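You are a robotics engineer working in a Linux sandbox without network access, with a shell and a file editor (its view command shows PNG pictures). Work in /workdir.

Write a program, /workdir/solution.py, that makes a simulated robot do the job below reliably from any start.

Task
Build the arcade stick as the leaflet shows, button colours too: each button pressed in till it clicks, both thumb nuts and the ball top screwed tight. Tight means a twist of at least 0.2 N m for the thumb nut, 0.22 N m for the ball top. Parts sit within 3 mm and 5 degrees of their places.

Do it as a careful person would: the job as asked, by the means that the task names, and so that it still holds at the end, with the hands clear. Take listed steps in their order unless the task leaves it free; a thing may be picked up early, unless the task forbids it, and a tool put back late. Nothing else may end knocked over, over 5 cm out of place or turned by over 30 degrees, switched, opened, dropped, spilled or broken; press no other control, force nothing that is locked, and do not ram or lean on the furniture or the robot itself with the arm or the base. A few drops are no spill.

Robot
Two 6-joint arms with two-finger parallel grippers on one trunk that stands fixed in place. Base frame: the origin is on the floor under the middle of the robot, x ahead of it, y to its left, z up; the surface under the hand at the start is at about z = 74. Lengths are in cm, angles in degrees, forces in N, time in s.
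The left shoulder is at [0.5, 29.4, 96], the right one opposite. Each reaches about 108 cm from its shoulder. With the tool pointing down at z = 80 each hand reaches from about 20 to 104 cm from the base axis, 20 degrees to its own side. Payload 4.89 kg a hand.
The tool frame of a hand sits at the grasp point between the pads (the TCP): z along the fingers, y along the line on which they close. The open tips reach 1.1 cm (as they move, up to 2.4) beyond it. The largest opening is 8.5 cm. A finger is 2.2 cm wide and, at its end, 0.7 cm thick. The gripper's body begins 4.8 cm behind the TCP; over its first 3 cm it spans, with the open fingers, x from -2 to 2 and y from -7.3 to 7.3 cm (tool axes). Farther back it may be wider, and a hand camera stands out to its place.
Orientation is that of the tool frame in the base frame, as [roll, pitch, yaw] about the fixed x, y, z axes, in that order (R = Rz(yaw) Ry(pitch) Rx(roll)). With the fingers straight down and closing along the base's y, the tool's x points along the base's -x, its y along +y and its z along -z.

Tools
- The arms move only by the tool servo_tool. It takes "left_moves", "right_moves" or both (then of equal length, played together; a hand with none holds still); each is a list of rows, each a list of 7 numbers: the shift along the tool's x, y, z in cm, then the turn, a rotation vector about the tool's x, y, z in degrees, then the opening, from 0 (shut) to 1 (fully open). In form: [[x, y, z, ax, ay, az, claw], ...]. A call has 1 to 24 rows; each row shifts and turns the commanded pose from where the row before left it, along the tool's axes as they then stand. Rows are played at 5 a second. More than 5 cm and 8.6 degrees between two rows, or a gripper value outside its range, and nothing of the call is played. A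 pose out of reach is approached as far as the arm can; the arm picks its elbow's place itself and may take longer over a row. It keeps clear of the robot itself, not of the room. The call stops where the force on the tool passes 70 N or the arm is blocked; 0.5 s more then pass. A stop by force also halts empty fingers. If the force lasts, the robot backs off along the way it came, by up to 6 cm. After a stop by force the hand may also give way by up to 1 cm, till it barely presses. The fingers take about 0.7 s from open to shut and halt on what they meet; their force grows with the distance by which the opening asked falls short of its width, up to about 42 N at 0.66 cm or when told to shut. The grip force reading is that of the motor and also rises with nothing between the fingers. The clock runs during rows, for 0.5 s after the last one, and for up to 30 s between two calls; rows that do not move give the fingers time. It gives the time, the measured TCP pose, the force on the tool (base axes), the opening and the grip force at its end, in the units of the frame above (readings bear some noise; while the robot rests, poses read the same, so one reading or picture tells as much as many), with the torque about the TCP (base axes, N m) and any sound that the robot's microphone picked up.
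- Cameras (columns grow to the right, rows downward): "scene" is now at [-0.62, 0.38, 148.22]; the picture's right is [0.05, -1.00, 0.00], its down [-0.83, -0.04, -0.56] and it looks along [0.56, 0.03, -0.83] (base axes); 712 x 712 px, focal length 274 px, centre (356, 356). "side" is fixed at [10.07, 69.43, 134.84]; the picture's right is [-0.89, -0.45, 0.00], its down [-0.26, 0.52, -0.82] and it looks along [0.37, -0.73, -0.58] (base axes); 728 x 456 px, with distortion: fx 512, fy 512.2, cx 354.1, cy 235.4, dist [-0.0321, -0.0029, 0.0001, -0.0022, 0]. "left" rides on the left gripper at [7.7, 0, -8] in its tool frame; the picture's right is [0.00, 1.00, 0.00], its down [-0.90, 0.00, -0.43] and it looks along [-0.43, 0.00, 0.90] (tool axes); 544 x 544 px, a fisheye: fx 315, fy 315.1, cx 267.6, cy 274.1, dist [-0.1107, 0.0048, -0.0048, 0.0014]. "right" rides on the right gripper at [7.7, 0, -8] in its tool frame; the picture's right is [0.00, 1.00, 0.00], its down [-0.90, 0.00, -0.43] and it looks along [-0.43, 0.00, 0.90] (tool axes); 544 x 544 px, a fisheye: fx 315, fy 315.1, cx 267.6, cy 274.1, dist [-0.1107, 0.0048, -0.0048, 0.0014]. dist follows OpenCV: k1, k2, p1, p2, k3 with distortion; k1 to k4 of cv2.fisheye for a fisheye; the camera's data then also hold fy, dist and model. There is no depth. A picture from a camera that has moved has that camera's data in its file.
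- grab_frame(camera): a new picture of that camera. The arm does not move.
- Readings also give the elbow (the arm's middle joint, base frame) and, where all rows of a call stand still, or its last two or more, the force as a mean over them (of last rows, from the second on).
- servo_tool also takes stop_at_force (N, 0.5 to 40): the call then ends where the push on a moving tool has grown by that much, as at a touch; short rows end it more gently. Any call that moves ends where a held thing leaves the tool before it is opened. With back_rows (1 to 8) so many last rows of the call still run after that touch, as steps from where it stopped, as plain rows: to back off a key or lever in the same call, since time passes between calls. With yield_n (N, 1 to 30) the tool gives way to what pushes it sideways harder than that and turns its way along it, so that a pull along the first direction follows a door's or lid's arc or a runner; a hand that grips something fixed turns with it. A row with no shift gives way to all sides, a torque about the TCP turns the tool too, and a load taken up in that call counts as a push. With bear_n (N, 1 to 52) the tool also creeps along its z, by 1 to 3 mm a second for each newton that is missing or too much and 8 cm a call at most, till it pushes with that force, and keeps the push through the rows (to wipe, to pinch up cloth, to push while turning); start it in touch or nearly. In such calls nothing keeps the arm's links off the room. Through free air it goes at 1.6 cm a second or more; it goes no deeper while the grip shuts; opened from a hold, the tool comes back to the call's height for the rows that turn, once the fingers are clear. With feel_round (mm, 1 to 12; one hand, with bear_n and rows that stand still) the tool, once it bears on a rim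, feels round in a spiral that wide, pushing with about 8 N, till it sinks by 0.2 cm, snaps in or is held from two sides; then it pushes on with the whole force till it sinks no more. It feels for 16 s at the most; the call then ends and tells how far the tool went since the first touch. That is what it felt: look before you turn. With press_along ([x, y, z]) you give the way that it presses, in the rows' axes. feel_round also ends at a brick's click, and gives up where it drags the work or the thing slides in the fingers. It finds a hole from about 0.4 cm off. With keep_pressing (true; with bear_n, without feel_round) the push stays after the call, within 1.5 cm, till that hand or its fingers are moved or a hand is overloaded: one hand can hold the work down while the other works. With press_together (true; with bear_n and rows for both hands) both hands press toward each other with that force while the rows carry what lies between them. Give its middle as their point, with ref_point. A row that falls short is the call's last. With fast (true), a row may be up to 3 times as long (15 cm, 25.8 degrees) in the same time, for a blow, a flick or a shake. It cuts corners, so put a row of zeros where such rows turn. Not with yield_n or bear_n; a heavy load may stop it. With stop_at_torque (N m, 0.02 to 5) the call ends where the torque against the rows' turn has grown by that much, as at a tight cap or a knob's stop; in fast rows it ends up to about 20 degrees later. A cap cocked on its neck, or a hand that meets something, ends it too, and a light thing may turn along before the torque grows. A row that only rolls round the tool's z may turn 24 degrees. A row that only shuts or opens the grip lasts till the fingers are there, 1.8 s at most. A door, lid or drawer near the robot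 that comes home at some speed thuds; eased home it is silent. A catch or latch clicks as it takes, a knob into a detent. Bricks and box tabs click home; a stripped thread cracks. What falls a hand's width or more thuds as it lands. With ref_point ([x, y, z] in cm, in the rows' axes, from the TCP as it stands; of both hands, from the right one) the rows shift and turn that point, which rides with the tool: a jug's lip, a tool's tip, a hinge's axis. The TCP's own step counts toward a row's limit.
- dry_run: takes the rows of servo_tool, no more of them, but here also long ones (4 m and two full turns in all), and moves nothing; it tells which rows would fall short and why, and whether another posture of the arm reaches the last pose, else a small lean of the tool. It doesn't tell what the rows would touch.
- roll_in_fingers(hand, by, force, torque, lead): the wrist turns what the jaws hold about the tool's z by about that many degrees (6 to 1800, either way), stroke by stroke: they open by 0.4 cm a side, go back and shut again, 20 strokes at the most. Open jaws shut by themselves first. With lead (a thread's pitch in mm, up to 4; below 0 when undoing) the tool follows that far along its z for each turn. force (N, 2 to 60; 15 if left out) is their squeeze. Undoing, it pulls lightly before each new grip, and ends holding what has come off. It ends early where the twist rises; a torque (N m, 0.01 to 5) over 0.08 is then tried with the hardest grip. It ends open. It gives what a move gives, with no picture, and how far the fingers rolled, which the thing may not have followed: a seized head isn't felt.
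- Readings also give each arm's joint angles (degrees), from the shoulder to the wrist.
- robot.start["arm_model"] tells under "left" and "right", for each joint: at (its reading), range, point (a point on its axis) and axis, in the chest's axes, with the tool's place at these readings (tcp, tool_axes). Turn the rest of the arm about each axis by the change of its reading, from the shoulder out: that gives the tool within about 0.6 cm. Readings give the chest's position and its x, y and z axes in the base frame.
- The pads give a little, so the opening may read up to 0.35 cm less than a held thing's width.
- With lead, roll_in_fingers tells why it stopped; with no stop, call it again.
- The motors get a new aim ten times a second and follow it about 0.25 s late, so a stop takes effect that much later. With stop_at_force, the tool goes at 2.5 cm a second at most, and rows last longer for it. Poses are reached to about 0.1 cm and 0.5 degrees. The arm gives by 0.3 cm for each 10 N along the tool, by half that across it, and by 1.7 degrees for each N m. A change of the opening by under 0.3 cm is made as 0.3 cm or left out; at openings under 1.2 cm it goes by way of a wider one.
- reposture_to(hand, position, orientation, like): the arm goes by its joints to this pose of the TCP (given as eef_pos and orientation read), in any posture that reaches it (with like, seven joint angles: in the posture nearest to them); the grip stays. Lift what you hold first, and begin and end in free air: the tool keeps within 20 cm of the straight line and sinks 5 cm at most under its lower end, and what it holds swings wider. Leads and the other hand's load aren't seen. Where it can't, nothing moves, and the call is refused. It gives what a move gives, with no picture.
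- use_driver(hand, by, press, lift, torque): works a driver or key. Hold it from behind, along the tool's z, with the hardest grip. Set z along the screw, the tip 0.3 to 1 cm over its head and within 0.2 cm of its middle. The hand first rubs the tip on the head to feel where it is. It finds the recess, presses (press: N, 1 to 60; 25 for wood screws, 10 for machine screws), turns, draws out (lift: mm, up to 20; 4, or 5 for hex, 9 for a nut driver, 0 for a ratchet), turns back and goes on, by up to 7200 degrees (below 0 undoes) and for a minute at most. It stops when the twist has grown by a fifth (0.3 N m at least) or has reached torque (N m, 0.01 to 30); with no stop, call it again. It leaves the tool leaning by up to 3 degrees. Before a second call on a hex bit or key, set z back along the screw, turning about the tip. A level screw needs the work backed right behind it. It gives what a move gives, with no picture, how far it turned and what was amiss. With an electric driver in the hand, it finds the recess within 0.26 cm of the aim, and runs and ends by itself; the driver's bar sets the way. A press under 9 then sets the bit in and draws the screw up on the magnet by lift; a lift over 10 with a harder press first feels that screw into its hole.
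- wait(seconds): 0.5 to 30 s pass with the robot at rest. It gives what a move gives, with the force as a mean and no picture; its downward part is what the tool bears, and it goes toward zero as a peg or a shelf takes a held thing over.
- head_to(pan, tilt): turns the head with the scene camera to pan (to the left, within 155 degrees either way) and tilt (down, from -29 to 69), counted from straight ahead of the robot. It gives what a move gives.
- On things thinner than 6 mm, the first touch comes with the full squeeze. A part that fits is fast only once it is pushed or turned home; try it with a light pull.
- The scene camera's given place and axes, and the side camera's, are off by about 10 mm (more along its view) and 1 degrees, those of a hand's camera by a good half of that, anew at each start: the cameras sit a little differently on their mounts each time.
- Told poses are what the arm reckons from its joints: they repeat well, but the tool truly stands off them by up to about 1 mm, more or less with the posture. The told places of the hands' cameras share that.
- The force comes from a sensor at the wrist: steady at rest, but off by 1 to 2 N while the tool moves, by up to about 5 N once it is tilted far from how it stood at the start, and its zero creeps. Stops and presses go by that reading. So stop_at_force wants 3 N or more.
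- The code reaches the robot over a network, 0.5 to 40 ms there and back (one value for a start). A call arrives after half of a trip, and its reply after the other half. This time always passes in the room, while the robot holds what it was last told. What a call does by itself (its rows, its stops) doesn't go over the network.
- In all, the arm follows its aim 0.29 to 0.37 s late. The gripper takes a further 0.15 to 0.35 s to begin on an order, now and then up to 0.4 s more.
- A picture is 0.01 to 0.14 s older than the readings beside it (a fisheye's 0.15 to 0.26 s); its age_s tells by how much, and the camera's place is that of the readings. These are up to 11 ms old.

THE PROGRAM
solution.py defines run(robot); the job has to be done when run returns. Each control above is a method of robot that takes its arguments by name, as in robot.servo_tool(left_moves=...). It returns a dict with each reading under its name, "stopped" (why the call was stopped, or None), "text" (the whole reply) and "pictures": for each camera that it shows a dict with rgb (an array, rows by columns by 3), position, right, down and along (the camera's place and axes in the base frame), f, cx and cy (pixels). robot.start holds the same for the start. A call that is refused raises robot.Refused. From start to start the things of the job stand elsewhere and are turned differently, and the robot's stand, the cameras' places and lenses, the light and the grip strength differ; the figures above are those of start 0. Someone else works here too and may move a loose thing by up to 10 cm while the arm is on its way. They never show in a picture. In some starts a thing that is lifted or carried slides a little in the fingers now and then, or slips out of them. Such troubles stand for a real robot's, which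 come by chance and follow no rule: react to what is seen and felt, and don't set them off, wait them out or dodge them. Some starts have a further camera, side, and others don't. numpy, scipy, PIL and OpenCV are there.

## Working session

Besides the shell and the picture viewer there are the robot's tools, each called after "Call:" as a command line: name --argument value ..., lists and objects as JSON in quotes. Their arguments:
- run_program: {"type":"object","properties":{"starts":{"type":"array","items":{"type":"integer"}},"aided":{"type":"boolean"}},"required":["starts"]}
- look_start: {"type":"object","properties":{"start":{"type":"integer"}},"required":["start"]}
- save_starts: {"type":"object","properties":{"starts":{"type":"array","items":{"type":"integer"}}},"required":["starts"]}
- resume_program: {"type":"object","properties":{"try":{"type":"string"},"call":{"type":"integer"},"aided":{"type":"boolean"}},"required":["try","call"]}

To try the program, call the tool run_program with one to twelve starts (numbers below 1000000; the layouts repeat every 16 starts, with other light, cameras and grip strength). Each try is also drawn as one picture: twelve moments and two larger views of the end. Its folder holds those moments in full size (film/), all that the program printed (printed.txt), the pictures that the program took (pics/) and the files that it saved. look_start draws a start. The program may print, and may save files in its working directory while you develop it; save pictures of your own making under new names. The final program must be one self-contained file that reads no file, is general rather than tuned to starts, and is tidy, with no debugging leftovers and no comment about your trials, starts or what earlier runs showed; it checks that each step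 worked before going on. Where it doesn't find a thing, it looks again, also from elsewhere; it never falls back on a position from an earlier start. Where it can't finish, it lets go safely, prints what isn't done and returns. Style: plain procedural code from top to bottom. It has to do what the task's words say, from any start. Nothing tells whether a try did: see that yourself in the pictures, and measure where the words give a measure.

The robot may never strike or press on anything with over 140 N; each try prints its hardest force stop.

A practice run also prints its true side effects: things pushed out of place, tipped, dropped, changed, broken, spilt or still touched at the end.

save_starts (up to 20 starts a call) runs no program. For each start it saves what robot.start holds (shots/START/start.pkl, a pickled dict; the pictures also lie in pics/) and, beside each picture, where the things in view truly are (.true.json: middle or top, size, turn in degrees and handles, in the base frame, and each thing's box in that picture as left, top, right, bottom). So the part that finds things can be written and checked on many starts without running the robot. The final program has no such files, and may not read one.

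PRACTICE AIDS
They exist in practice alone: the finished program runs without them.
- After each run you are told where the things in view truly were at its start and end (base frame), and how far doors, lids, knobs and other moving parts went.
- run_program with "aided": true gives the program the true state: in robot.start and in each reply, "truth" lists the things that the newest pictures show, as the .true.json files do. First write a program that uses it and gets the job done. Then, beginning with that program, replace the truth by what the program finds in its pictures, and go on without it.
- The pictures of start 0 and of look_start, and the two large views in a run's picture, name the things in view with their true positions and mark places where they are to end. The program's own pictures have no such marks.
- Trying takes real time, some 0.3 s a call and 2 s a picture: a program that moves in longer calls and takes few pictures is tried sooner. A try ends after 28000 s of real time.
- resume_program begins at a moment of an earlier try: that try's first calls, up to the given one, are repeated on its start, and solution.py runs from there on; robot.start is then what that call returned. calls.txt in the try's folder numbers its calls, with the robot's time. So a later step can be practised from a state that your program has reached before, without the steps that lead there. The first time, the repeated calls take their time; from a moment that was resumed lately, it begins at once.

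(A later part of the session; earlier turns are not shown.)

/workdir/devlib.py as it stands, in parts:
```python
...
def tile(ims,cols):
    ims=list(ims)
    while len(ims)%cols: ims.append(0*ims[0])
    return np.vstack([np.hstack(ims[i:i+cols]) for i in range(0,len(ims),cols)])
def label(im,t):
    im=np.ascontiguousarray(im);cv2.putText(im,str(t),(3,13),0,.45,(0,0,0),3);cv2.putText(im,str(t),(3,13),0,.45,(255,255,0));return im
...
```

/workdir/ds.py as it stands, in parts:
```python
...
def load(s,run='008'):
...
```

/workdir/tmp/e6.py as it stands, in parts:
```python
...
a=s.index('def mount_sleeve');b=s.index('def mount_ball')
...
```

Call:
run_program --starts '[1212,1213,1214,1215,1216,1217,1218,1219,1220,1222,1224,1226]'

```text
start 1212: the program ran to its end; ended at 1599 s after 704 calls; force stops 0; side effects: none; picture: runs/039_start1212/film.png
truly, at the start (base frame, cm): encoder board middle [40.0, 8.5, 75.2], turned -90.0 degrees; lever unit middle [37.0, 18.3, 78.6], turned -69.0 degrees; top panel middle [51.5, 35.5, 76.6], turned 0.0 degrees; shaft sleeve middle [32.8, 9.4, 75.6], turned 115.0 degrees; dust washer middle [44.2, -21.5, 75.7], turned -90.0 degrees; thumb nut middle [33.0, -7.5, 75.0], turned 164.0 degrees; thumb nut middle [38.8, 1.5, 75.3], turned 175.0 degrees; ball top middle [34.8, -13.1, 76.3], turned -109.0 degrees; blue arcade button middle [56.6, -15.0, 76.0], turned -90.0 degrees; blue arcade button middle [31.2, -20.0, 75.6], turned -96.0 degrees; red arcade button middle [64.3, -6.0, 76.0], turned 156.0 degrees; red arcade button middle [50.4, -15.0, 76.0], turned -90.0 degrees; yellow arcade button middle [72.3, -21.0, 75.4], turned -122.0 degrees; yellow arcade button middle [49.8, -6.6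, 76.0], turned -99.0 degrees; green arcade button middle [56.6, -21.5, 76.0], turned -90.0 degrees; green arcade button middle [65.7, -13.0, 76.0], turned 60.0 degrees
truly, at the end (base frame, cm): encoder board middle [56.0, 6.1, 76.4], turned -90.0 degrees; lever unit middle [55.6, 17.6, 79.3], turned -89.0 degrees; top panel middle [56.0, 10.1, 79.5], turned -91.0 degrees; shaft sleeve middle [55.6, 17.5, 80.8], turned 67.0 degrees; dust washer middle [55.6, 17.5, 79.8], turned -112.0 degrees; thumb nut middle [62.3, -0.8, 80.4], turned 175.0 degrees; thumb nut middle [49.8, 20.9, 80.4], turned 86.0 degrees; ball top middle [55.6, 17.6, 84.0], turned -2.0 degrees; blue arcade button middle [52.1, 11.9, 79.1], turned -100.0 degrees; blue arcade button middle [56.0, 11.9, 79.1], turned -47.0 degrees; red arcade button middle [53.5, 8.1, 79.1], turned -168.0 degrees; red arcade button middle [57.4, 8.1, 79.1], turned -119.0 degrees; yellow arcade button middle [53.5, 4.3, 79.1], turned -134.0 degrees; yellow arcade button middle [57.4, 4.3, 79.1], turned -173.0 degrees; green arcade button middle [56.5, 0.5, 79.1], turned -100.0 degrees; green arcade button middle [52.6, 0.5, 79.1], turned 44.0 degrees
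thumb nut: the thumb nut slipped out of the fingers
The arcade stick is built.

start 1213: the program ran to its end; ended at 1644 s after 805 calls; force stops 0; side effects: none; picture: runs/039_start1213/film.png
truly, at the start (base frame, cm): encoder board middle [30.0, 8.5, 75.2], turned -90.0 degrees; lever unit middle [32.9, 17.5, 78.6], turned -173.0 degrees; top panel middle [41.5, 35.5, 76.6], turned 0.0 degrees; shaft sleeve middle [42.5, -4.4, 76.2], turned -175.0 degrees; dust washer middle [34.2, -21.5, 75.7], turned -90.0 degrees; thumb nut middle [35.0, 1.1, 75.3], turned -110.0 degrees; thumb nut middle [39.3, -9.6, 75.3], turned -81.0 degrees; ball top middle [23.7, 6.9, 76.3], turned -14.0 degrees; blue arcade button middle [49.5, -15.4, 76.0], turned -60.0 degrees; blue arcade button middle [26.1, -24.8, 76.0], turned -131.0 degrees; red arcade button middle [52.8, -8.5, 76.0], turned -90.0 degrees; red arcade button middle [25.0, -8.1, 76.0], turned -8.0 degrees; yellow arcade button middle [52.4, -29.4, 76.0], turned 147.0 degrees; yellow arcade button middle [34.4, -5.1, 76.0], turned 176.0 degrees; green arcade button middle [46.6, -21.5, 76.0], turned -90.0 degrees; green arcade button middle [57.7, -16.6, 75.7], turned 1.0 degrees
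truly, at the end (base frame, cm): encoder board middle [46.0, 6.0, 76.4], turned -90.0 degrees; lever unit middle [45.5, 17.5, 79.3], turned -179.0 degrees; top panel middle [46.0, 10.0, 79.5], turned -91.0 degrees; shaft sleeve middle [45.6, 17.5, 80.8], turned 98.0 degrees; dust washer middle [45.6, 17.5, 79.8], turned -103.0 degrees; thumb nut middle [52.3, -0.8, 80.4], turned -134.0 degrees; thumb nut middle [39.7, 20.8, 80.4], turned -137.0 degrees; ball top middle [45.5, 17.5, 84.0], turned 33.0 degrees; blue arcade button middle [46.0, 11.8, 79.1], turned -72.0 degrees; blue arcade button middle [42.1, 11.8, 79.1], turned -126.0 degrees; red arcade button middle [43.5, 8.0, 79.1], turned -136.0 degrees; red arcade button middle [47.4, 8.0, 79.1], turned -47.0 degrees; yellow arcade button middle [43.4, 4.2, 79.1], turned 149.0 degrees; yellow arcade button middle [47.3, 4.2, 79.1], turned 134.0 degrees; green arcade button middle [42.6, 0.4, 79.1], turned -99.0 degrees; green arcade button middle [46.5, 0.4, 79.1], turned 1.0 degrees
blue button: the fingers did not shut on the button
The arcade stick is built.

start 1214: the program ran to its end; ended at 1551 s after 672 calls; force stops 0; side effects: none; picture: runs/039_start1214/film.png
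truly, at the start (base frame, cm): encoder board middle [35.0, 8.5, 75.2], turned -90.0 degrees; lever unit middle [35.0, 19.5, 78.6], turned -90.0 degrees; top panel middle [46.5, 35.5, 76.6], turned 0.0 degrees; shaft sleeve middle [30.2, -14.8, 76.2], turned 129.0 degrees; dust washer middle [39.2, -21.5, 75.7], turned -90.0 degrees; thumb nut middle [39.5, 8.7, 75.3], turned -7.0 degrees; thumb nut middle [28.0, 7.8, 75.1], turned 56.0 degrees; ball top middle [29.5, -1.5, 76.3], turned 68.0 degrees; blue arcade button middle [51.6, -15.0, 76.0], turned -90.0 degrees; blue arcade button middle [30.2, -24.5, 76.0], turned 125.0 degrees; red arcade button middle [57.6, -6.0, 76.0], turned 2.0 degrees; red arcade button middle [57.5, -14.1, 76.0], turned 12.0 degrees; yellow arcade button middle [56.2, -29.3, 76.0], turned -26.0 degrees; yellow arcade button middle [39.4, -2.7, 76.0], turned -34.0 degrees; green arcade button middle [51.6, -21.5, 76.0], turned -90.0 degrees; green arcade button middle [38.2, -8.7, 76.0], turned 85.0 degrees
truly, at the end (base frame, cm): encoder board middle [51.0, 6.0, 76.4], turned -90.0 degrees; lever unit middle [50.5, 17.5, 79.3], turned -89.0 degrees; top panel middle [51.0, 10.0, 79.5], turned -90.0 degrees; shaft sleeve middle [50.5, 17.5, 80.8], turned 102.0 degrees; dust washer middle [50.5, 17.5, 79.8], turned -103.0 degrees; thumb nut middle [44.7, 20.8, 80.4], turned -46.0 degrees; thumb nut middle [57.3, -0.8, 80.4], turned 53.0 degrees; ball top middle [50.5, 17.5, 84.0], turned 141.0 degrees; blue arcade button middle [47.1, 11.8, 79.1], turned -111.0 degrees; blue arcade button middle [51.0, 11.8, 79.1], turned 103.0 degrees; red arcade button middle [52.4, 8.0, 79.1], turned -81.0 degrees; red arcade button middle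 [48.5, 8.0, 79.1], turned -9.0 degrees; yellow arcade button middle [48.5, 4.2, 79.1], turned -27.0 degrees; yellow arcade button middle [52.4, 4.2, 79.1], turned -60.0 degrees; green arcade button middle [47.7, 0.4, 79.1], turned -99.0 degrees; green arcade button middle [51.6, 0.4, 79.1], turned 55.0 degrees
The arcade stick is built.

start 1215: the program ran to its end; ended at 1546 s after 683 calls; force stops 0; side effects: none; picture: runs/039_start1215/film.png
truly, at the start (base frame, cm): encoder board middle [35.5, 5.7, 75.2], turned 109.0 degrees; lever unit middle [35.0, 20.8, 78.6], turned -35.0 degrees; top panel middle [51.5, 35.5, 76.6], turned 0.0 degrees; shaft sleeve middle [45.8, -11.0, 76.2], turned 8.0 degrees; dust washer middle [44.2, -21.5, 75.7], turned -90.0 degrees; thumb nut middle [39.3, -16.8, 75.3], turned 131.0 degrees; thumb nut middle [45.4, 6.8, 75.3], turned -178.0 degrees; ball top middle [44.8, -6.7, 76.3], turned -101.0 degrees; blue arcade button middle [56.6, -15.0, 76.0], turned -90.0 degrees; blue arcade button middle [37.0, -24.7, 76.0], turned 152.0 degrees; red arcade button middle [64.8, -6.7, 76.0], turned 38.0 degrees; red arcade button middle [50.4, -15.0, 76.0], turned -90.0 degrees; yellow arcade button middle [64.1, -28.7, 76.0], turned -98.0 degrees; yellow arcade button middle [50.4, -8.5, 76.0], turned -90.0 degrees; green arcade button middle [56.6, -21.5, 76.0], turned -90.0 degrees; green arcade button middle [62.8, -15.0, 76.0], turned -90.0 degrees
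truly, at the end (base frame, cm): encoder board middle [56.1, 6.0, 76.4], turned -90.0 degrees; lever unit middle [55.5, 17.5, 79.3], turned 1.0 degrees; top panel middle [56.0, 10.0, 79.5], turned -91.0 degrees; shaft sleeve middle [55.5, 17.5, 80.8], turned 0.0 degrees; dust washer middle [55.5, 17.4, 79.8], turned -109.0 degrees; thumb nut middle [62.3, -0.8, 80.4], turned 56.0 degrees; thumb nut middle [49.7, 20.8, 80.4], turned 150.0 degrees; ball top middle [55.5, 17.5, 84.0], turned -28.0 degrees; blue arcade button middle [52.1, 11.8, 79.1], turned -99.0 degrees; blue arcade button middle [56.0, 11.8, 79.1], turned 142.0 degrees; red arcade button middle [57.4, 8.0, 79.1], turned 61.0 degrees; red arcade button middle [53.5, 8.0, 79.1], turned -112.0 degrees; yellow arcade button middle [53.5, 4.2, 79.1], turned -100.0 degrees; yellow arcade button middle [57.4, 4.2, 79.1], turned -135.0 degrees; green arcade button middle [52.6, 0.4, 79.1], turned -99.0 degrees; green arcade button middle [56.5, 0.4, 79.1], turned -101.0 degrees
thumb nut: a finger met something beside the thumb nut
The arcade stick is built.

start 1216: the program ran to its end; ended at 1443 s after 636 calls; force stops 0; side effects: none; picture: runs/039_start1216/film.png
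truly, at the start (base frame, cm): encoder board middle [40.0, 3.5, 75.2], turned -90.0 degrees; lever unit middle [34.6, 13.3, 78.6], turned -5.0 degrees; top panel middle [51.5, 30.5, 76.6], turned 0.0 degrees; shaft sleeve middle [44.1, -3.2, 76.2], turned 37.0 degrees; dust washer middle [44.2, -26.5, 75.7], turned -90.0 degrees; thumb nut middle [43.8, -20.5, 75.3], turned -55.0 degrees; thumb nut middle [36.4, -7.7, 75.3], turned -123.0 degrees; ball top middle [35.3, -17.8, 76.3], turned -64.0 degrees; blue arcade button middle [56.6, -20.0, 76.0], turned -90.0 degrees; blue arcade button middle [47.3, -31.7, 76.0], turned 79.0 degrees; red arcade button middle [62.8, -13.5, 76.0], turned -90.0 degrees; red arcade button middle [50.4, -20.0, 76.0], turned -90.0 degrees; yellow arcade button middle [72.2, -23.4, 75.4], turned -12.0 degrees; yellow arcade button middle [48.1, -12.9, 76.0], turned -173.0 degrees; green arcade button middle [56.6, -26.5, 76.0], turned -90.0 degrees; green arcade button middle [62.8, -20.0, 76.0], turned -90.0 degrees
truly, at the end (base frame, cm): encoder board middle [56.0, 1.1, 76.4], turned -90.0 degrees; lever unit middle [55.5, 12.5, 79.3], turned 1.0 degrees; top panel middle [56.0, 5.0, 79.5], turned -91.0 degrees; shaft sleeve middle [55.5, 12.5, 80.8], turned 12.0 degrees; dust washer middle [55.5, 12.4, 79.8], turned -91.0 degrees; thumb nut middle [49.7, 15.8, 80.4], turned -146.0 degrees; thumb nut middle [62.3, -5.8, 80.4], turned 177.0 degrees; ball top middle [55.5, 12.5, 84.0], turned 55.0 degrees; blue arcade button middle [52.1, 6.8, 79.1], turned -104.0 degrees; blue arcade button middle [56.0, 6.8, 79.1], turned 171.0 degrees; red arcade button middle [53.5, 3.0, 79.1], turned -46.0 degrees; red arcade button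 middle [57.4, 3.0, 79.1], turned -104.0 degrees; yellow arcade button middle [53.5, -0.8, 79.1], turned -10.0 degrees; yellow arcade button middle [57.4, -0.8, 79.1], turned 155.0 degrees; green arcade button middle [52.6, -4.6, 79.1], turned -91.0 degrees; green arcade button middle [56.5, -4.6, 79.1], turned -101.0 degrees
The arcade stick is built.

start 1217: the program ran to its end; ended at 1593 s after 685 calls; force stops 0; side effects: none; picture: runs/039_start1217/film.png
truly, at the start (base frame, cm): encoder board middle [35.0, -1.5, 75.2], turned -90.0 degrees; lever unit middle [37.8, 8.1, 78.6], turned -157.0 degrees; top panel middle [46.5, 25.5, 76.6], turned 0.0 degrees; shaft sleeve middle [39.4, -2.4, 76.2], turned 143.0 degrees; dust washer middle [39.2, -31.5, 75.7], turned -90.0 degrees; thumb nut middle [40.5, -5.9, 75.3], turned 93.0 degrees; thumb nut middle [29.0, -17.1, 75.3], turned 99.0 degrees; ball top middle [38.0, -14.5, 76.3], turned 12.0 degrees; blue arcade button middle [51.6, -25.0, 76.0], turned -90.0 degrees; blue arcade button middle [33.3, -30.0, 76.0], turned -145.0 degrees; red arcade button middle [60.6, -16.9, 76.0], turned -117.0 degrees; red arcade button middle [52.5, -18.6, 76.0], turned -100.0 degrees; yellow arcade button middle [59.1, -38.5, 76.0], turned 44.0 degrees; yellow arcade button middle [43.8, -20.6, 76.0], turned -163.0 degrees; green arcade button middle [51.6, -31.5, 76.0], turned -90.0 degrees; green arcade button middle [57.8, -25.0, 76.0], turned -90.0 degrees
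truly, at the end (base frame, cm): encoder board middle [51.1, -3.9, 76.4], turned -90.0 degrees; lever unit middle [50.5, 7.5, 79.3], turned -179.0 degrees; top panel middle [51.0, 0.0, 79.5], turned -90.0 degrees; shaft sleeve middle [50.6, 7.5, 80.8], turned 134.0 degrees; dust washer middle [50.6, 7.5, 79.8], turned -90.0 degrees; thumb nut middle [44.7, 10.8, 80.4], turned 63.0 degrees; thumb nut middle [57.3, -10.8, 80.4], turned -47.0 degrees; ball top middle [50.5, 7.5, 84.0], turned 102.0 degrees; blue arcade button middle [51.0, 1.8, 79.1], turned -90.0 degrees; blue arcade button middle [47.1, 1.8, 79.1], turned -118.0 degrees; red arcade button middle [52.4, -2.0, 79.1], turned -108.0 degrees; red arcade button middle [48.5, -2.0, 79.1], turned -155.0 degrees; yellow arcade button middle [48.5, -5.8, 79.1], turned 54.0 degrees; yellow arcade button middle [52.4, -5.8, 79.1], turned -168.0 degrees; green arcade button middle [51.5, -9.6, 79.1], turned -90.0 degrees; green arcade button middle [47.6, -9.6, 79.1], turned -172.0 degrees
thumb nut: the thumb nut slipped out of the fingers
green button: the fingers did not shut on the button
The arcade stick is built.

start 1218: the program ran to its end; ended at 1731 s after 780 calls; force stops 0; side effects: none; picture: runs/039_start1218/film.png
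truly, at the start (base frame, cm): encoder board middle [43.5, 9.0, 75.2], turned -110.0 degrees; lever unit middle [43.3, 21.3, 78.6], turned 75.0 degrees; top panel middle [51.5, 35.5, 76.6], turned 0.0 degrees; shaft sleeve middle [31.9, -12.0, 74.6], turned -86.0 degrees; dust washer middle [44.2, -21.5, 75.7], turned -90.0 degrees; thumb nut middle [32.9, -6.3, 75.0], turned 36.0 degrees; thumb nut middle [37.0, -1.0, 75.3], turned -90.0 degrees; ball top middle [34.4, -20.1, 76.3], turned -110.0 degrees; blue arcade button middle [45.4, -15.0, 76.0], turned 88.0 degrees; blue arcade button middle [41.9, -31.2, 75.7], turned 172.0 degrees; red arcade button middle [60.9, -11.7, 76.0], turned 163.0 degrees; red arcade button middle [34.7, 6.2, 76.0], turned -167.0 degrees; yellow arcade button middle [68.8, -28.0, 75.6], turned -125.0 degrees; yellow arcade button middle [48.6, -6.8, 76.0], turned -95.0 degrees; green arcade button middle [56.6, -18.8, 76.0], turned -15.0 degrees; green arcade button middle [54.0, -12.8, 76.0], turned -117.0 degrees
truly, at the end (base frame, cm): encoder board middle [56.0, 6.0, 76.4], turned -90.0 degrees; lever unit middle [55.5, 17.5, 79.3], turned 91.0 degrees; top panel middle [56.0, 10.0, 79.5], turned -90.0 degrees; shaft sleeve middle [55.5, 17.6, 80.8], turned -104.0 degrees; dust washer middle [55.5, 17.6, 79.8], turned -101.0 degrees; thumb nut middle [62.3, -0.8, 80.4], turned 37.0 degrees; thumb nut middle [49.7, 20.8, 80.4], turned -154.0 degrees; ball top middle [55.5, 17.5, 84.0], turned 146.0 degrees; blue arcade button middle [56.0, 11.8, 79.1], turned 64.0 degrees; blue arcade button middle [52.1, 11.8, 79.1], turned -136.0 degrees; red arcade button middle [53.5, 8.0, 79.1], turned 143.0 degrees; red arcade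 button middle [57.4, 8.0, 79.1], turned 148.0 degrees; yellow arcade button middle [53.5, 4.2, 79.1], turned 61.0 degrees; yellow arcade button middle [57.4, 4.2, 79.1], turned -146.0 degrees; green arcade button middle [52.6, 0.4, 79.1], turned -28.0 degrees; green arcade button middle [56.5, 0.4, 79.1], turned -135.0 degrees
white button: the fingers did not shut on the small button
The arcade stick is built.

start 1219: the program ran to its end; ended at 1535 s after 709 calls; force stops 0; side effects: none; picture: runs/039_start1219/film.png
truly, at the start (base frame, cm): encoder board middle [30.0, 3.5, 75.2], turned -90.0 degrees; lever unit middle [25.9, 14.8, 78.6], turned -172.0 degrees; top panel middle [41.5, 30.5, 76.6], turned 0.0 degrees; shaft sleeve middle [23.7, 1.8, 76.2], turned 135.0 degrees; dust washer middle [34.2, -26.5, 75.7], turned -90.0 degrees; thumb nut middle [29.7, -7.7, 75.3], turned -89.0 degrees; thumb nut middle [34.9, 1.9, 75.3], turned 10.0 degrees; ball top middle [24.6, -13.4, 76.3], turned -144.0 degrees; blue arcade button middle [40.1, -20.1, 76.0], turned -9.0 degrees; blue arcade button middle [28.3, -29.6, 76.0], turned 6.0 degrees; red arcade button middle [52.8, -13.5, 76.0], turned -90.0 degrees; red arcade button middle [24.5, -4.2, 76.0], turned -89.0 degrees; yellow arcade button middle [60.0, -26.7, 75.4], turned 11.0 degrees; yellow arcade button middle [40.4, -13.5, 76.0], turned -90.0 degrees; green arcade button middle [46.9, -23.0, 76.0], turned -130.0 degrees; green arcade button middle [52.8, -20.0, 76.0], turned -90.0 degrees
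truly, at the end (base frame, cm): encoder board middle [46.0, 1.1, 76.4], turned -90.0 degrees; lever unit middle [45.5, 12.5, 79.3], turned -179.0 degrees; top panel middle [46.0, 5.0, 79.5], turned -91.0 degrees; shaft sleeve middle [45.5, 12.6, 80.8], turned 86.0 degrees; dust washer middle [45.5, 12.6, 79.8], turned -91.0 degrees; thumb nut middle [52.3, -5.8, 80.4], turned -148.0 degrees; thumb nut middle [39.8, 15.9, 80.4], turned -23.0 degrees; ball top middle [45.5, 12.5, 84.0], turned -63.0 degrees; blue arcade button middle [46.0, 6.8, 79.1], turned -21.0 degrees; blue arcade button middle [42.1, 6.9, 79.1], turned 44.0 degrees; red arcade button middle [43.5, 3.0, 79.1], turned -92.0 degrees; red arcade button middle [47.4, 3.0, 79.1], turned -135.0 degrees; yellow arcade button middle [43.5, -0.8, 79.1], turned 8.0 degrees; yellow arcade button middle [47.4, -0.8, 79.1], turned -135.0 degrees; green arcade button middle [42.6, -4.6, 79.1], turned -140.0 degrees; green arcade button middle [46.5, -4.6, 79.1], turned -102.0 degrees
red button: the button sits askew in the fingers
The arcade stick is built.

start 1220: the program ran to its end; ended at 1527 s after 676 calls; force stops 0; side effects: none; picture: runs/039_start1220/film.png
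truly, at the start (base frame, cm): encoder board middle [40.0, 3.5, 75.2], turned -90.0 degrees; lever unit middle [43.5, 11.8, 78.6], turned -9.0 degrees; top panel middle [51.5, 30.5, 76.6], turned 0.0 degrees; shaft sleeve middle [35.7, -0.8, 76.2], turned -177.0 degrees; dust washer middle [44.2, -26.5, 75.7], turned -90.0 degrees; thumb nut middle [45.1, -0.3, 75.3], turned -160.0 degrees; thumb nut middle [32.9, -5.5, 75.0], turned -67.0 degrees; ball top middle [34.0, -21.3, 76.3], turned -63.0 degrees; blue arcade button middle [56.6, -20.0, 76.0], turned -90.0 degrees; blue arcade button middle [50.4, -26.5, 76.0], turned -90.0 degrees; red arcade button middle [64.8, -12.0, 76.0], turned 148.0 degrees; red arcade button middle [50.4, -20.0, 76.0], turned -90.0 degrees; yellow arcade button middle [63.7, -32.2, 76.0], turned -14.0 degrees; yellow arcade button middle [50.4, -13.5, 76.0], turned -90.0 degrees; green arcade button middle [56.6, -26.5, 76.0], turned -90.0 degrees; green arcade button middle [34.7, -15.4, 76.0], turned 162.0 degrees
truly, at the end (base frame, cm): encoder board middle [56.1, 1.0, 76.4], turned -90.0 degrees; lever unit middle [55.5, 12.6, 79.3], turned 1.0 degrees; top panel middle [56.0, 5.1, 79.5], turned -90.0 degrees; shaft sleeve middle [55.5, 12.5, 80.8], turned 144.0 degrees; dust washer middle [55.5, 12.5, 79.8], turned -90.0 degrees; thumb nut middle [49.7, 15.9, 80.4], turned 169.0 degrees; thumb nut middle [62.3, -5.7, 80.4], turned -46.0 degrees; ball top middle [55.5, 12.6, 84.0], turned 33.0 degrees; blue arcade button middle [52.1, 6.9, 79.1], turned -102.0 degrees; blue arcade button middle [56.0, 6.9, 79.1], turned -135.0 degrees; red arcade button middle [57.4, 3.0, 79.1], turned 177.0 degrees; red arcade button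 middle [53.5, 3.1, 79.1], turned -104.0 degrees; yellow arcade button middle [57.4, -0.8, 79.1], turned -11.0 degrees; yellow arcade button middle [53.5, -0.7, 79.1], turned -136.0 degrees; green arcade button middle [56.5, -4.5, 79.1], turned -89.0 degrees; green arcade button middle [52.6, -4.5, 79.1], turned 142.0 degrees
lever unit: the lever unit slipped out of the fingers
blue button: the fingers did not shut on the button
The arcade stick is built.

start 1222: the program ran to its end; ended at 1414 s after 627 calls; force stops 0; side effects: none; picture: runs/039_start1222/film.png
truly, at the start (base frame, cm): encoder board middle [40.0, 8.5, 75.2], turned -90.0 degrees; lever unit middle [41.8, 16.9, 78.6], turned 79.0 degrees; top panel middle [51.5, 35.5, 76.6], turned 0.0 degrees; shaft sleeve middle [44.1, 5.1, 76.2], turned 72.0 degrees; dust washer middle [44.2, -21.5, 75.7], turned -90.0 degrees; thumb nut middle [33.8, 3.5, 75.3], turned -33.0 degrees; thumb nut middle [35.3, -5.0, 75.3], turned -118.0 degrees; ball top middle [37.3, -12.9, 76.3], turned -171.0 degrees; blue arcade button middle [56.6, -15.0, 76.0], turned -90.0 degrees; blue arcade button middle [43.1, -28.6, 76.0], turned -67.0 degrees; red arcade button middle [64.5, -9.7, 76.0], turned -173.0 degrees; red arcade button middle [50.4, -15.0, 76.0], turned -90.0 degrees; yellow arcade button middle [65.9, -22.4, 76.0], turned 86.0 degrees; yellow arcade button middle [50.4, -8.5, 76.0], turned -90.0 degrees; green arcade button middle [56.6, -21.5, 76.0], turned -90.0 degrees; green arcade button middle [62.8, -15.0, 76.0], turned -90.0 degrees
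truly, at the end (base frame, cm): encoder board middle [56.0, 6.1, 76.4], turned -90.0 degrees; lever unit middle [55.5, 17.5, 79.3], turned -179.0 degrees; top panel middle [56.0, 10.0, 79.5], turned -90.0 degrees; shaft sleeve middle [55.5, 17.5, 80.8], turned 51.0 degrees; dust washer middle [55.5, 17.6, 79.8], turned -102.0 degrees; thumb nut middle [49.7, 20.9, 80.4], turned -105.0 degrees; thumb nut middle [62.3, -0.8, 80.4], turned 175.0 degrees; ball top middle [55.5, 17.5, 84.0], turned -88.0 degrees; blue arcade button middle [56.0, 11.8, 79.1], turned -102.0 degrees; blue arcade button middle [52.1, 11.8, 79.1], turned -64.0 degrees; red arcade button middle [57.4, 8.0, 79.1], turned 170.0 degrees; red arcade button middle [53.5, 8.0, 79.1], turned -111.0 degrees; yellow arcade button middle [53.4, 4.2, 79.1], turned 80.0 degrees; yellow arcade button middle [57.3, 4.2, 79.1], turned -136.0 degrees; green arcade button middle [56.5, 0.4, 79.1], turned -99.0 degrees; green arcade button middle [52.6, 0.4, 79.1], turned -100.0 degrees
The arcade stick is built.

start 1224: the program ran to its end; ended at 1563 s after 744 calls; force stops 0; side effects: none; picture: runs/039_start1224/film.png
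truly, at the start (base frame, cm): encoder board middle [30.3, 7.1, 75.2], turned 96.0 degrees; lever unit middle [25.6, 22.2, 78.6], turned -33.0 degrees; top panel middle [41.5, 35.5, 76.6], turned 0.0 degrees; shaft sleeve middle [58.2, -0.1, 74.6], turned -100.0 degrees; dust washer middle [34.2, -21.5, 75.7], turned -90.0 degrees; thumb nut middle [40.5, -5.6, 75.3], turned -41.0 degrees; thumb nut middle [29.0, -0.3, 75.3], turned -161.0 degrees; ball top middle [24.7, -12.3, 76.3], turned 135.0 degrees; blue arcade button middle [46.6, -15.0, 76.0], turned -90.0 degrees; blue arcade button middle [23.7, -21.8, 76.0], turned 103.0 degrees; red arcade button middle [40.8, -11.3, 76.0], turned 101.0 degrees; red arcade button middle [40.8, -16.4, 76.0], turned -176.0 degrees; yellow arcade button middle [55.4, -21.6, 76.0], turned 145.0 degrees; yellow arcade button middle [22.5, 7.2, 75.8], turned 95.0 degrees; green arcade button middle [46.6, -21.5, 76.0], turned -90.0 degrees; green arcade button middle [57.5, -15.4, 75.8], turned 165.0 degrees
truly, at the end (base frame, cm): encoder board middle [45.9, 6.0, 76.4], turned -90.0 degrees; lever unit middle [45.5, 17.5, 79.3], turned 1.0 degrees; top panel middle [46.0, 10.0, 79.5], turned -91.0 degrees; shaft sleeve middle [45.5, 17.5, 80.8], turned 59.0 degrees; dust washer middle [45.5, 17.5, 79.8], turned -101.0 degrees; thumb nut middle [39.7, 20.8, 80.4], turned -171.0 degrees; thumb nut middle [52.2, -0.8, 80.4], turned 140.0 degrees; ball top middle [45.5, 17.5, 84.0], turned -120.0 degrees; blue arcade button middle [42.1, 11.9, 79.1], turned -111.0 degrees; blue arcade button middle [46.0, 11.8, 79.1], turned 100.0 degrees; red arcade button middle [43.4, 8.0, 79.1], turned 80.0 degrees; red arcade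 button middle [47.3, 8.0, 79.1], turned 144.0 degrees; yellow arcade button middle [43.4, 4.2, 79.1], turned 134.0 degrees; yellow arcade button middle [47.3, 4.2, 79.1], turned 104.0 degrees; green arcade button middle [46.5, 0.4, 79.1], turned -100.0 degrees; green arcade button middle [42.6, 0.4, 79.1], turned -170.0 degrees
The arcade stick is built.

start 1226: the program ran to its end; ended at 1609 s after 780 calls; force stops 0; side effects: none; picture: runs/039_start1226/film.png
truly, at the start (base frame, cm): encoder board middle [30.0, 8.5, 75.2], turned -90.0 degrees; lever unit middle [26.1, 17.5, 78.6], turned -31.0 degrees; top panel middle [41.5, 35.5, 76.6], turned 0.0 degrees; shaft sleeve middle [25.8, 8.2, 76.2], turned -32.0 degrees; dust washer middle [34.2, -21.5, 75.7], turned -90.0 degrees; thumb nut middle [22.6, -4.8, 74.9], turned -149.0 degrees; thumb nut middle [27.8, -4.2, 75.3], turned -123.0 degrees; ball top middle [28.0, -15.0, 76.6], turned -90.0 degrees; blue arcade button middle [46.6, -15.0, 76.0], turned -90.0 degrees; blue arcade button middle [46.9, -29.6, 76.0], turned 13.0 degrees; red arcade button middle [51.7, -9.2, 76.0], turned -47.0 degrees; red arcade button middle [40.4, -15.0, 76.0], turned -90.0 degrees; yellow arcade button middle [62.1, -20.1, 75.4], turned -180.0 degrees; yellow arcade button middle [40.4, -8.5, 76.0], turned -90.0 degrees; green arcade button middle [46.6, -21.5, 76.0], turned -90.0 degrees; green arcade button middle [52.8, -15.0, 76.0], turned -90.0 degrees
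truly, at the end (base frame, cm): encoder board middle [46.0, 6.1, 76.4], turned -91.0 degrees; lever unit middle [45.5, 17.6, 79.3], turned 1.0 degrees; top panel middle [46.0, 10.0, 79.5], turned -91.0 degrees; shaft sleeve middle [45.5, 17.6, 80.8], turned -67.0 degrees; dust washer middle [45.5, 17.6, 79.8], turned -103.0 degrees; thumb nut middle [52.2, -0.8, 80.4], turned -78.0 degrees; thumb nut middle [39.7, 20.9, 80.4], turned 169.0 degrees; ball top middle [45.5, 17.6, 84.0], turned -2.0 degrees; blue arcade button middle [46.0, 11.8, 79.1], turned -111.0 degrees; blue arcade button middle [42.1, 11.9, 79.1], turned 10.0 degrees; red arcade button middle [43.5, 8.1, 79.1], turned -64.0 degrees; red arcade button middle [47.4, 8.0, 79.1], turned -111.0 degrees; yellow arcade button middle [43.4, 4.3, 79.1], turned 171.0 degrees; yellow arcade button middle [47.3, 4.2, 79.1], turned -134.0 degrees; green arcade button middle [46.5, 0.4, 79.1], turned -99.0 degrees; green arcade button middle [42.6, 0.5, 79.1], turned -112.0 degrees
lever unit: the lever unit slipped out of the fingers
thumb nut: the fingers did not shut on the thumb nut
The arcade stick is built.
```

```bash
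cd /workdir; ls runs/039_start1212 runs/039_start1212/film; head -c 600 runs/039_start1212/calls.txt; echo; grep -n "roll_in" runs/039_start1212/calls.txt | cut -c1-300; grep -c "snap\|click" runs/039_start1212/calls.txt
```

```text
runs/039_start1212:
calls.txt
film
film.png
pics
printed.txt
solution.py

runs/039_start1212/film:
00_0s.png
01_37s.png
02_72s.png
03_95s.png
04_144s.png
05_205s.png
06_437s.png
07_727s.png
08_997s.png
09_1164s.png
10_1362s.png
11_1599s.png
1 0.1 s dry_run
2 1.8 s servo_tool
3 1.8 s grab_frame
4 2.8 s dry_run
5 2.8 s dry_run
6 2.8 s dry_run
7 2.8 s dry_run
8 5.5 s servo_tool
9 5.5 s grab_frame
10 8.7 s servo_tool
11 8.7 s grab_frame
12 11.9 s servo_tool
13 11.9 s grab_frame
14 14.7 s servo_tool
15 14.7 s grab_frame
16 18.5 s servo_tool
17 18.5 s grab_frame
18 20.5 s servo_tool
19 21.6 s servo_tool
20 22.5 s servo_tool
21 23.8 s servo_tool
22 26.7 s servo_tool
23 28.2 s servo_tool
24 28.2 s dry_run
25 31.7 s servo_tool
26 31.8 s grab_frame
27 32.6 s dry_run
28 34.4 s servo_tool
29 34.4 s grab_frame
30 35.0 s dry_run
31 37.1 s serv
176:176 304.4 s roll_in_fingers
180:180 372.4 s roll_in_fingers
184:184 414.0 s roll_in_fingers
223:223 544.8 s roll_in_fingers
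227:227 614.3 s roll_in_fingers
231:231 656.4 s roll_in_fingers
687:687 1458.8 s roll_in_fingers
691:691 1528.3 s roll_in_fingers
695:695 1584.0 s roll_in_fingers
0
```

View /workdir/runs/039_start1226/film.png

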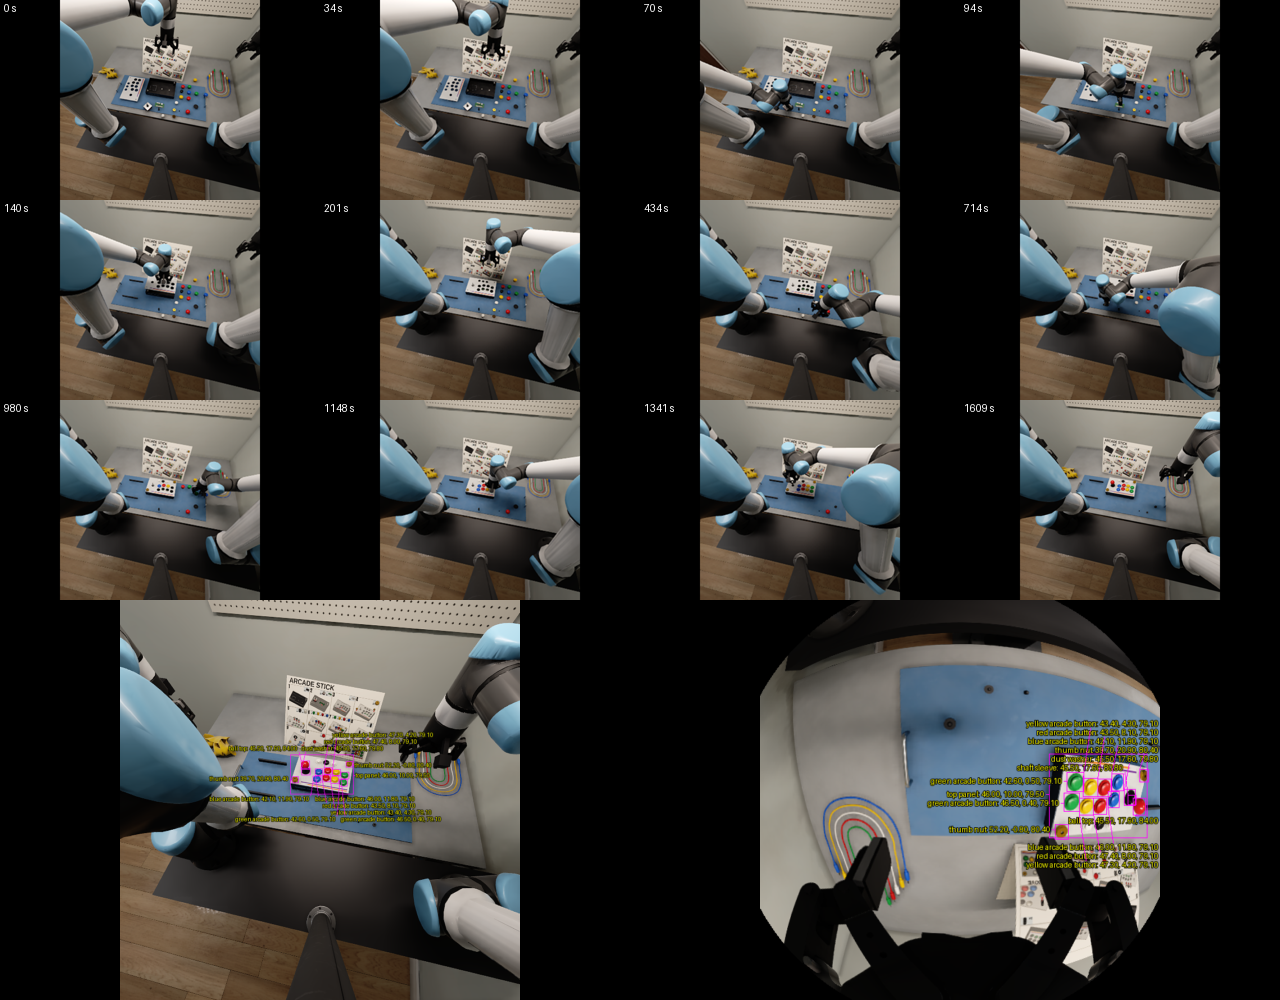

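```bash
cd /workdir; cat > tmp/fin.py <<'E'
import sys,glob,json,cv2,numpy as np
from devlib import tile,label
ims=[]
for d in sorted(glob.glob('runs/%s_start*'%sys.argv[1])):
    fs=sorted(glob.glob(d+'/pics/*right.png'),key=lambda f:int(f.split('/')[-1].split('_')[0]))
    im=cv2.imread(fs[-1])[::-1,::-1]
    ims.append(label(np.ascontiguousarray(im[20:420,44:544]),d.split('start')[1]))
cv2.imwrite('tmp/a.png',tile(ims,4))
E
./py tmp/fin.py 039
```

```text
(no output)
```

View /workdir/tmp/a.png

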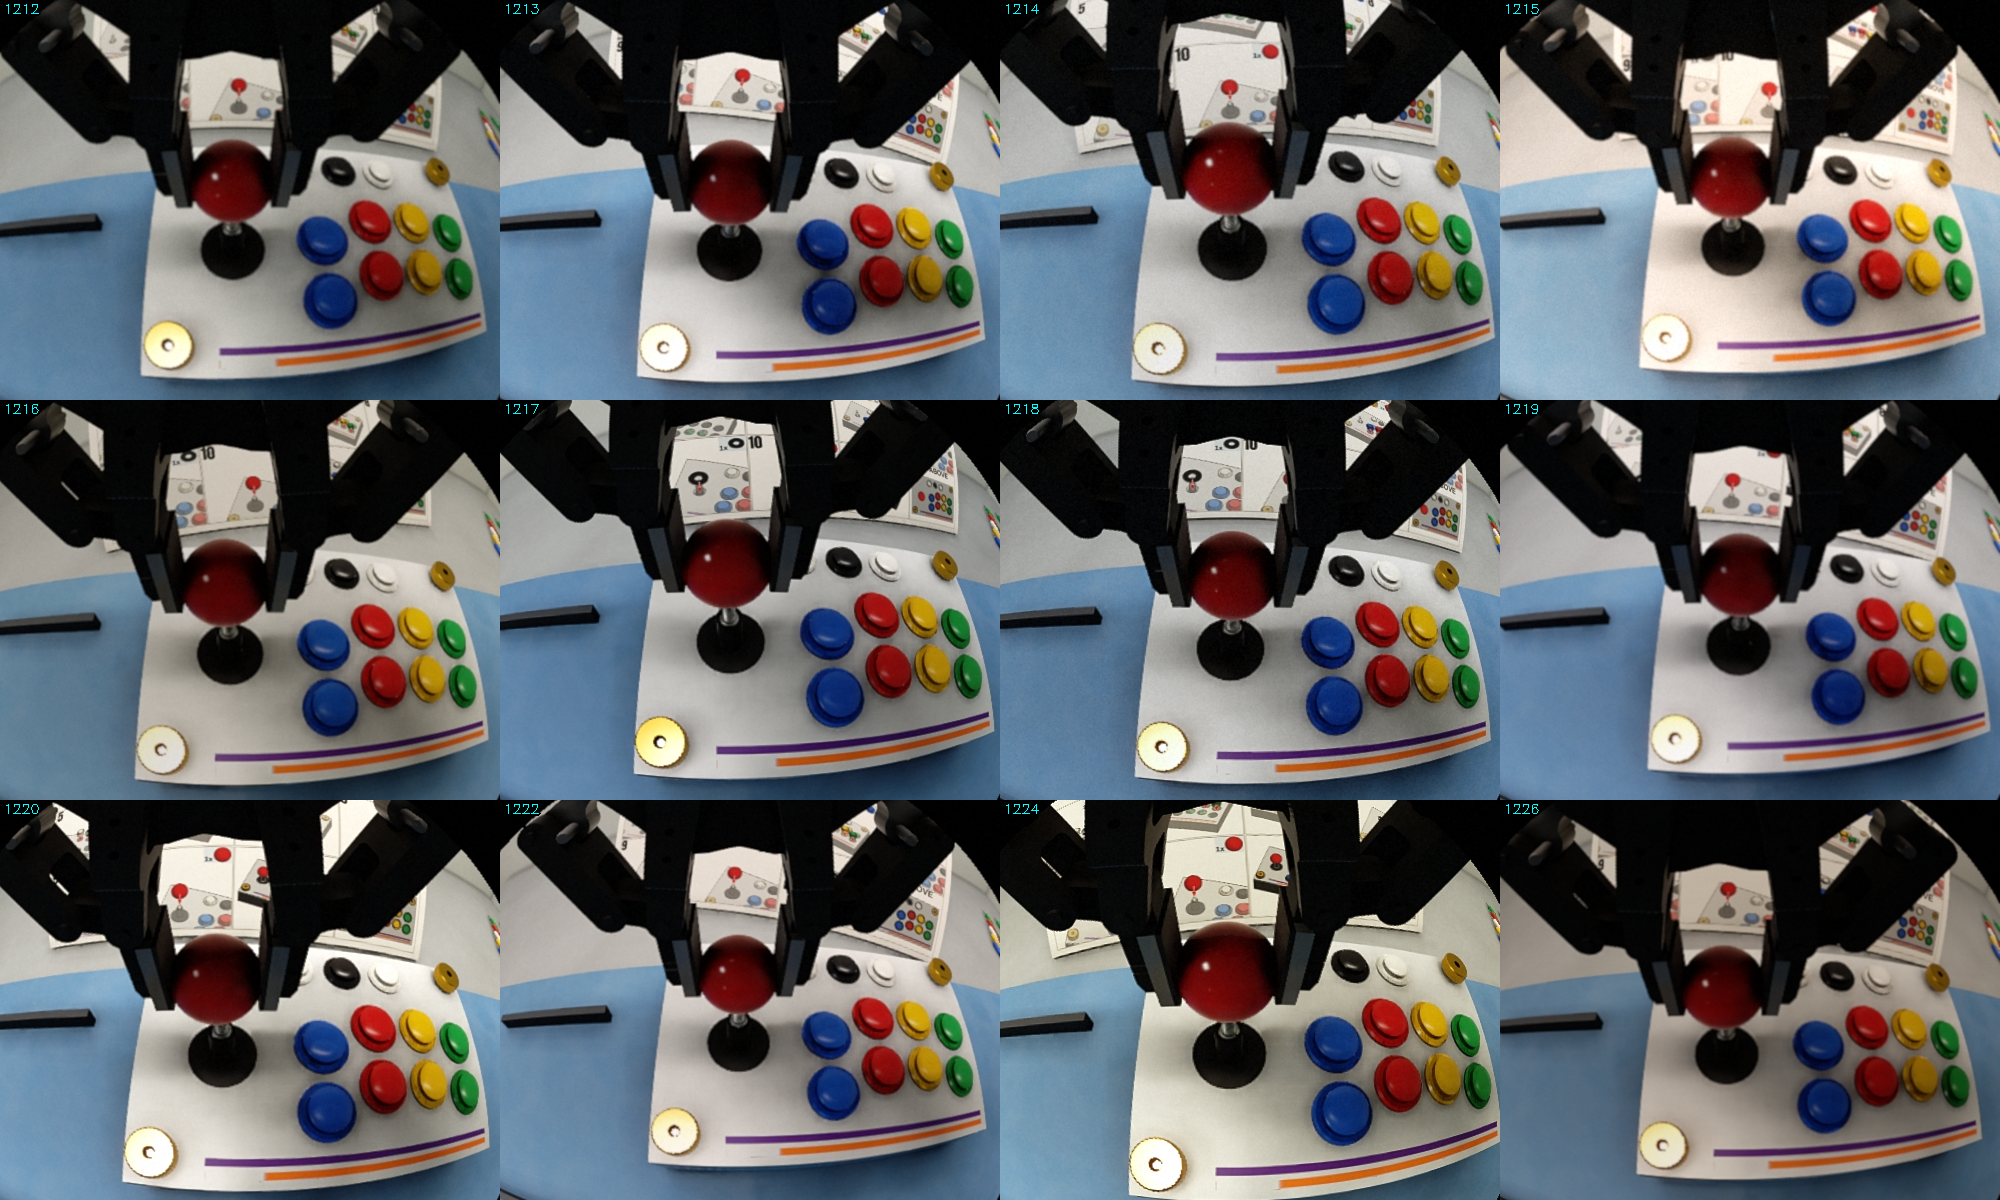

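```bash
cd /workdir; cat > tmp/fin.py <<'E'
import sys,glob,json,cv2,numpy as np
from devlib import tile,label
ims=[]
for d in sorted(glob.glob('runs/%s_start*'%sys.argv[1])):
    fs=sorted(glob.glob(d+'/pics/*right.png'),key=lambda f:int(f.split('/')[-1].split('_')[0]))
    P=[json.load(open(f[:-3]+'json')) for f in fs]
    last=np.array(P[-1]['position'])
    c=[i for i in range(len(fs)-1) if np.linalg.norm(np.array(P[i]['position'])[:2]-last[:2])<9 and P[i]['position'][2]>last[2]-1.5][-2:]
    i=max(c,key=lambda i:np.array(P[i]['right'])@np.array(P[-1]['right']))
    im=cv2.imread(fs[i])[::-1,::-1]
    ims.append(label(cv2.resize(np.ascontiguousarray(im[100:420,100:500]),None,fx=1.25,fy=1.25),d.split('start')[1]+' %d/%d'%(i+1,len(fs))))
cv2.imwrite('tmp/a.png',tile(ims,4))
E
./py tmp/fin.py 039
```

```text
(no output)
```

View /workdir/tmp/a.png

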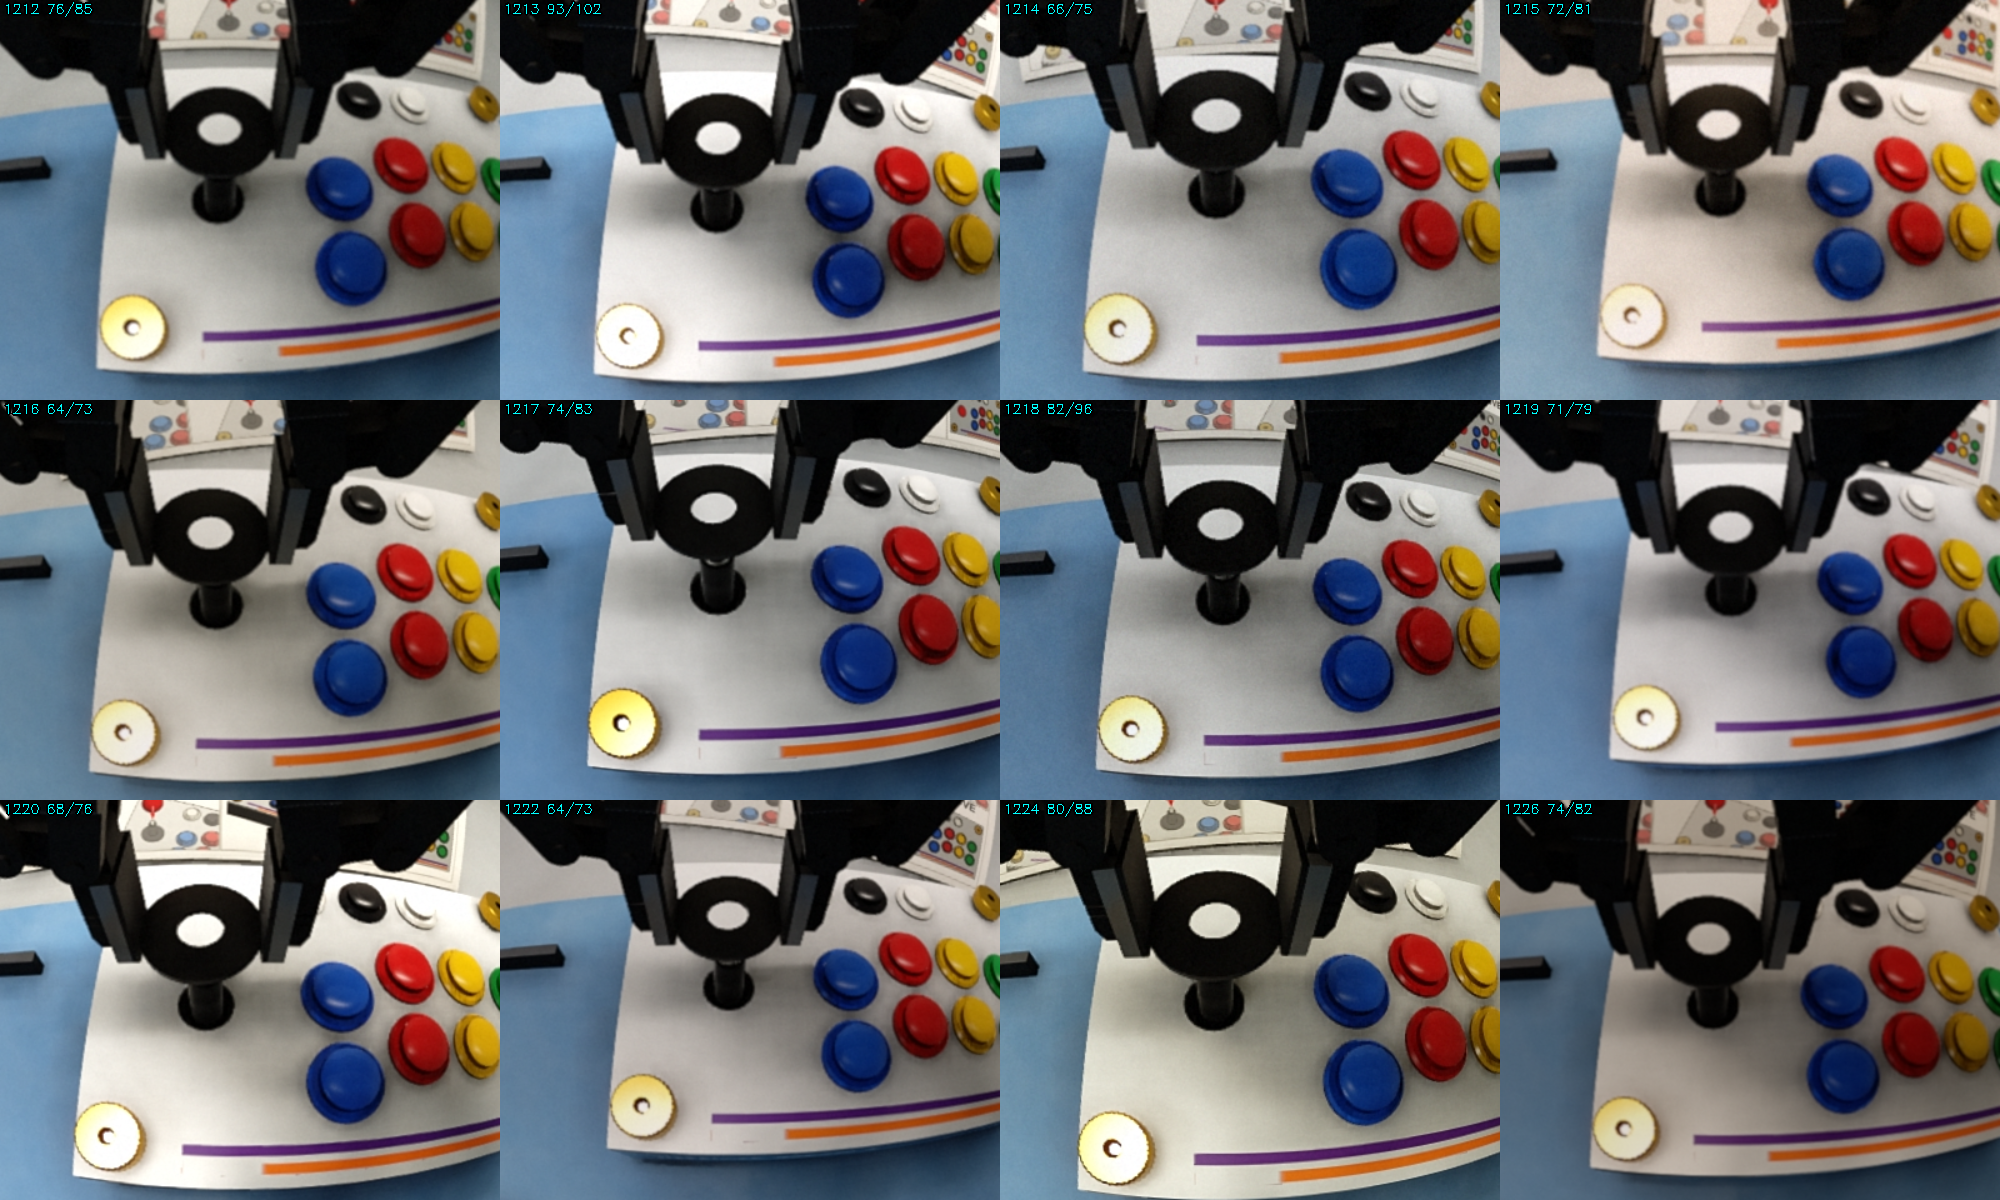

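```bash
cd /workdir; sed -i 's/^    im=cv2.imread(fs\[i\])/    i=max((i+1,i+2),key=lambda i:np.array(P[i]["right"])@np.array(P[-1]["right"]))\n    im=cv2.imread(fs[i])/' tmp/fin.py; ./py tmp/fin.py 039
```

```text
(no output)
```

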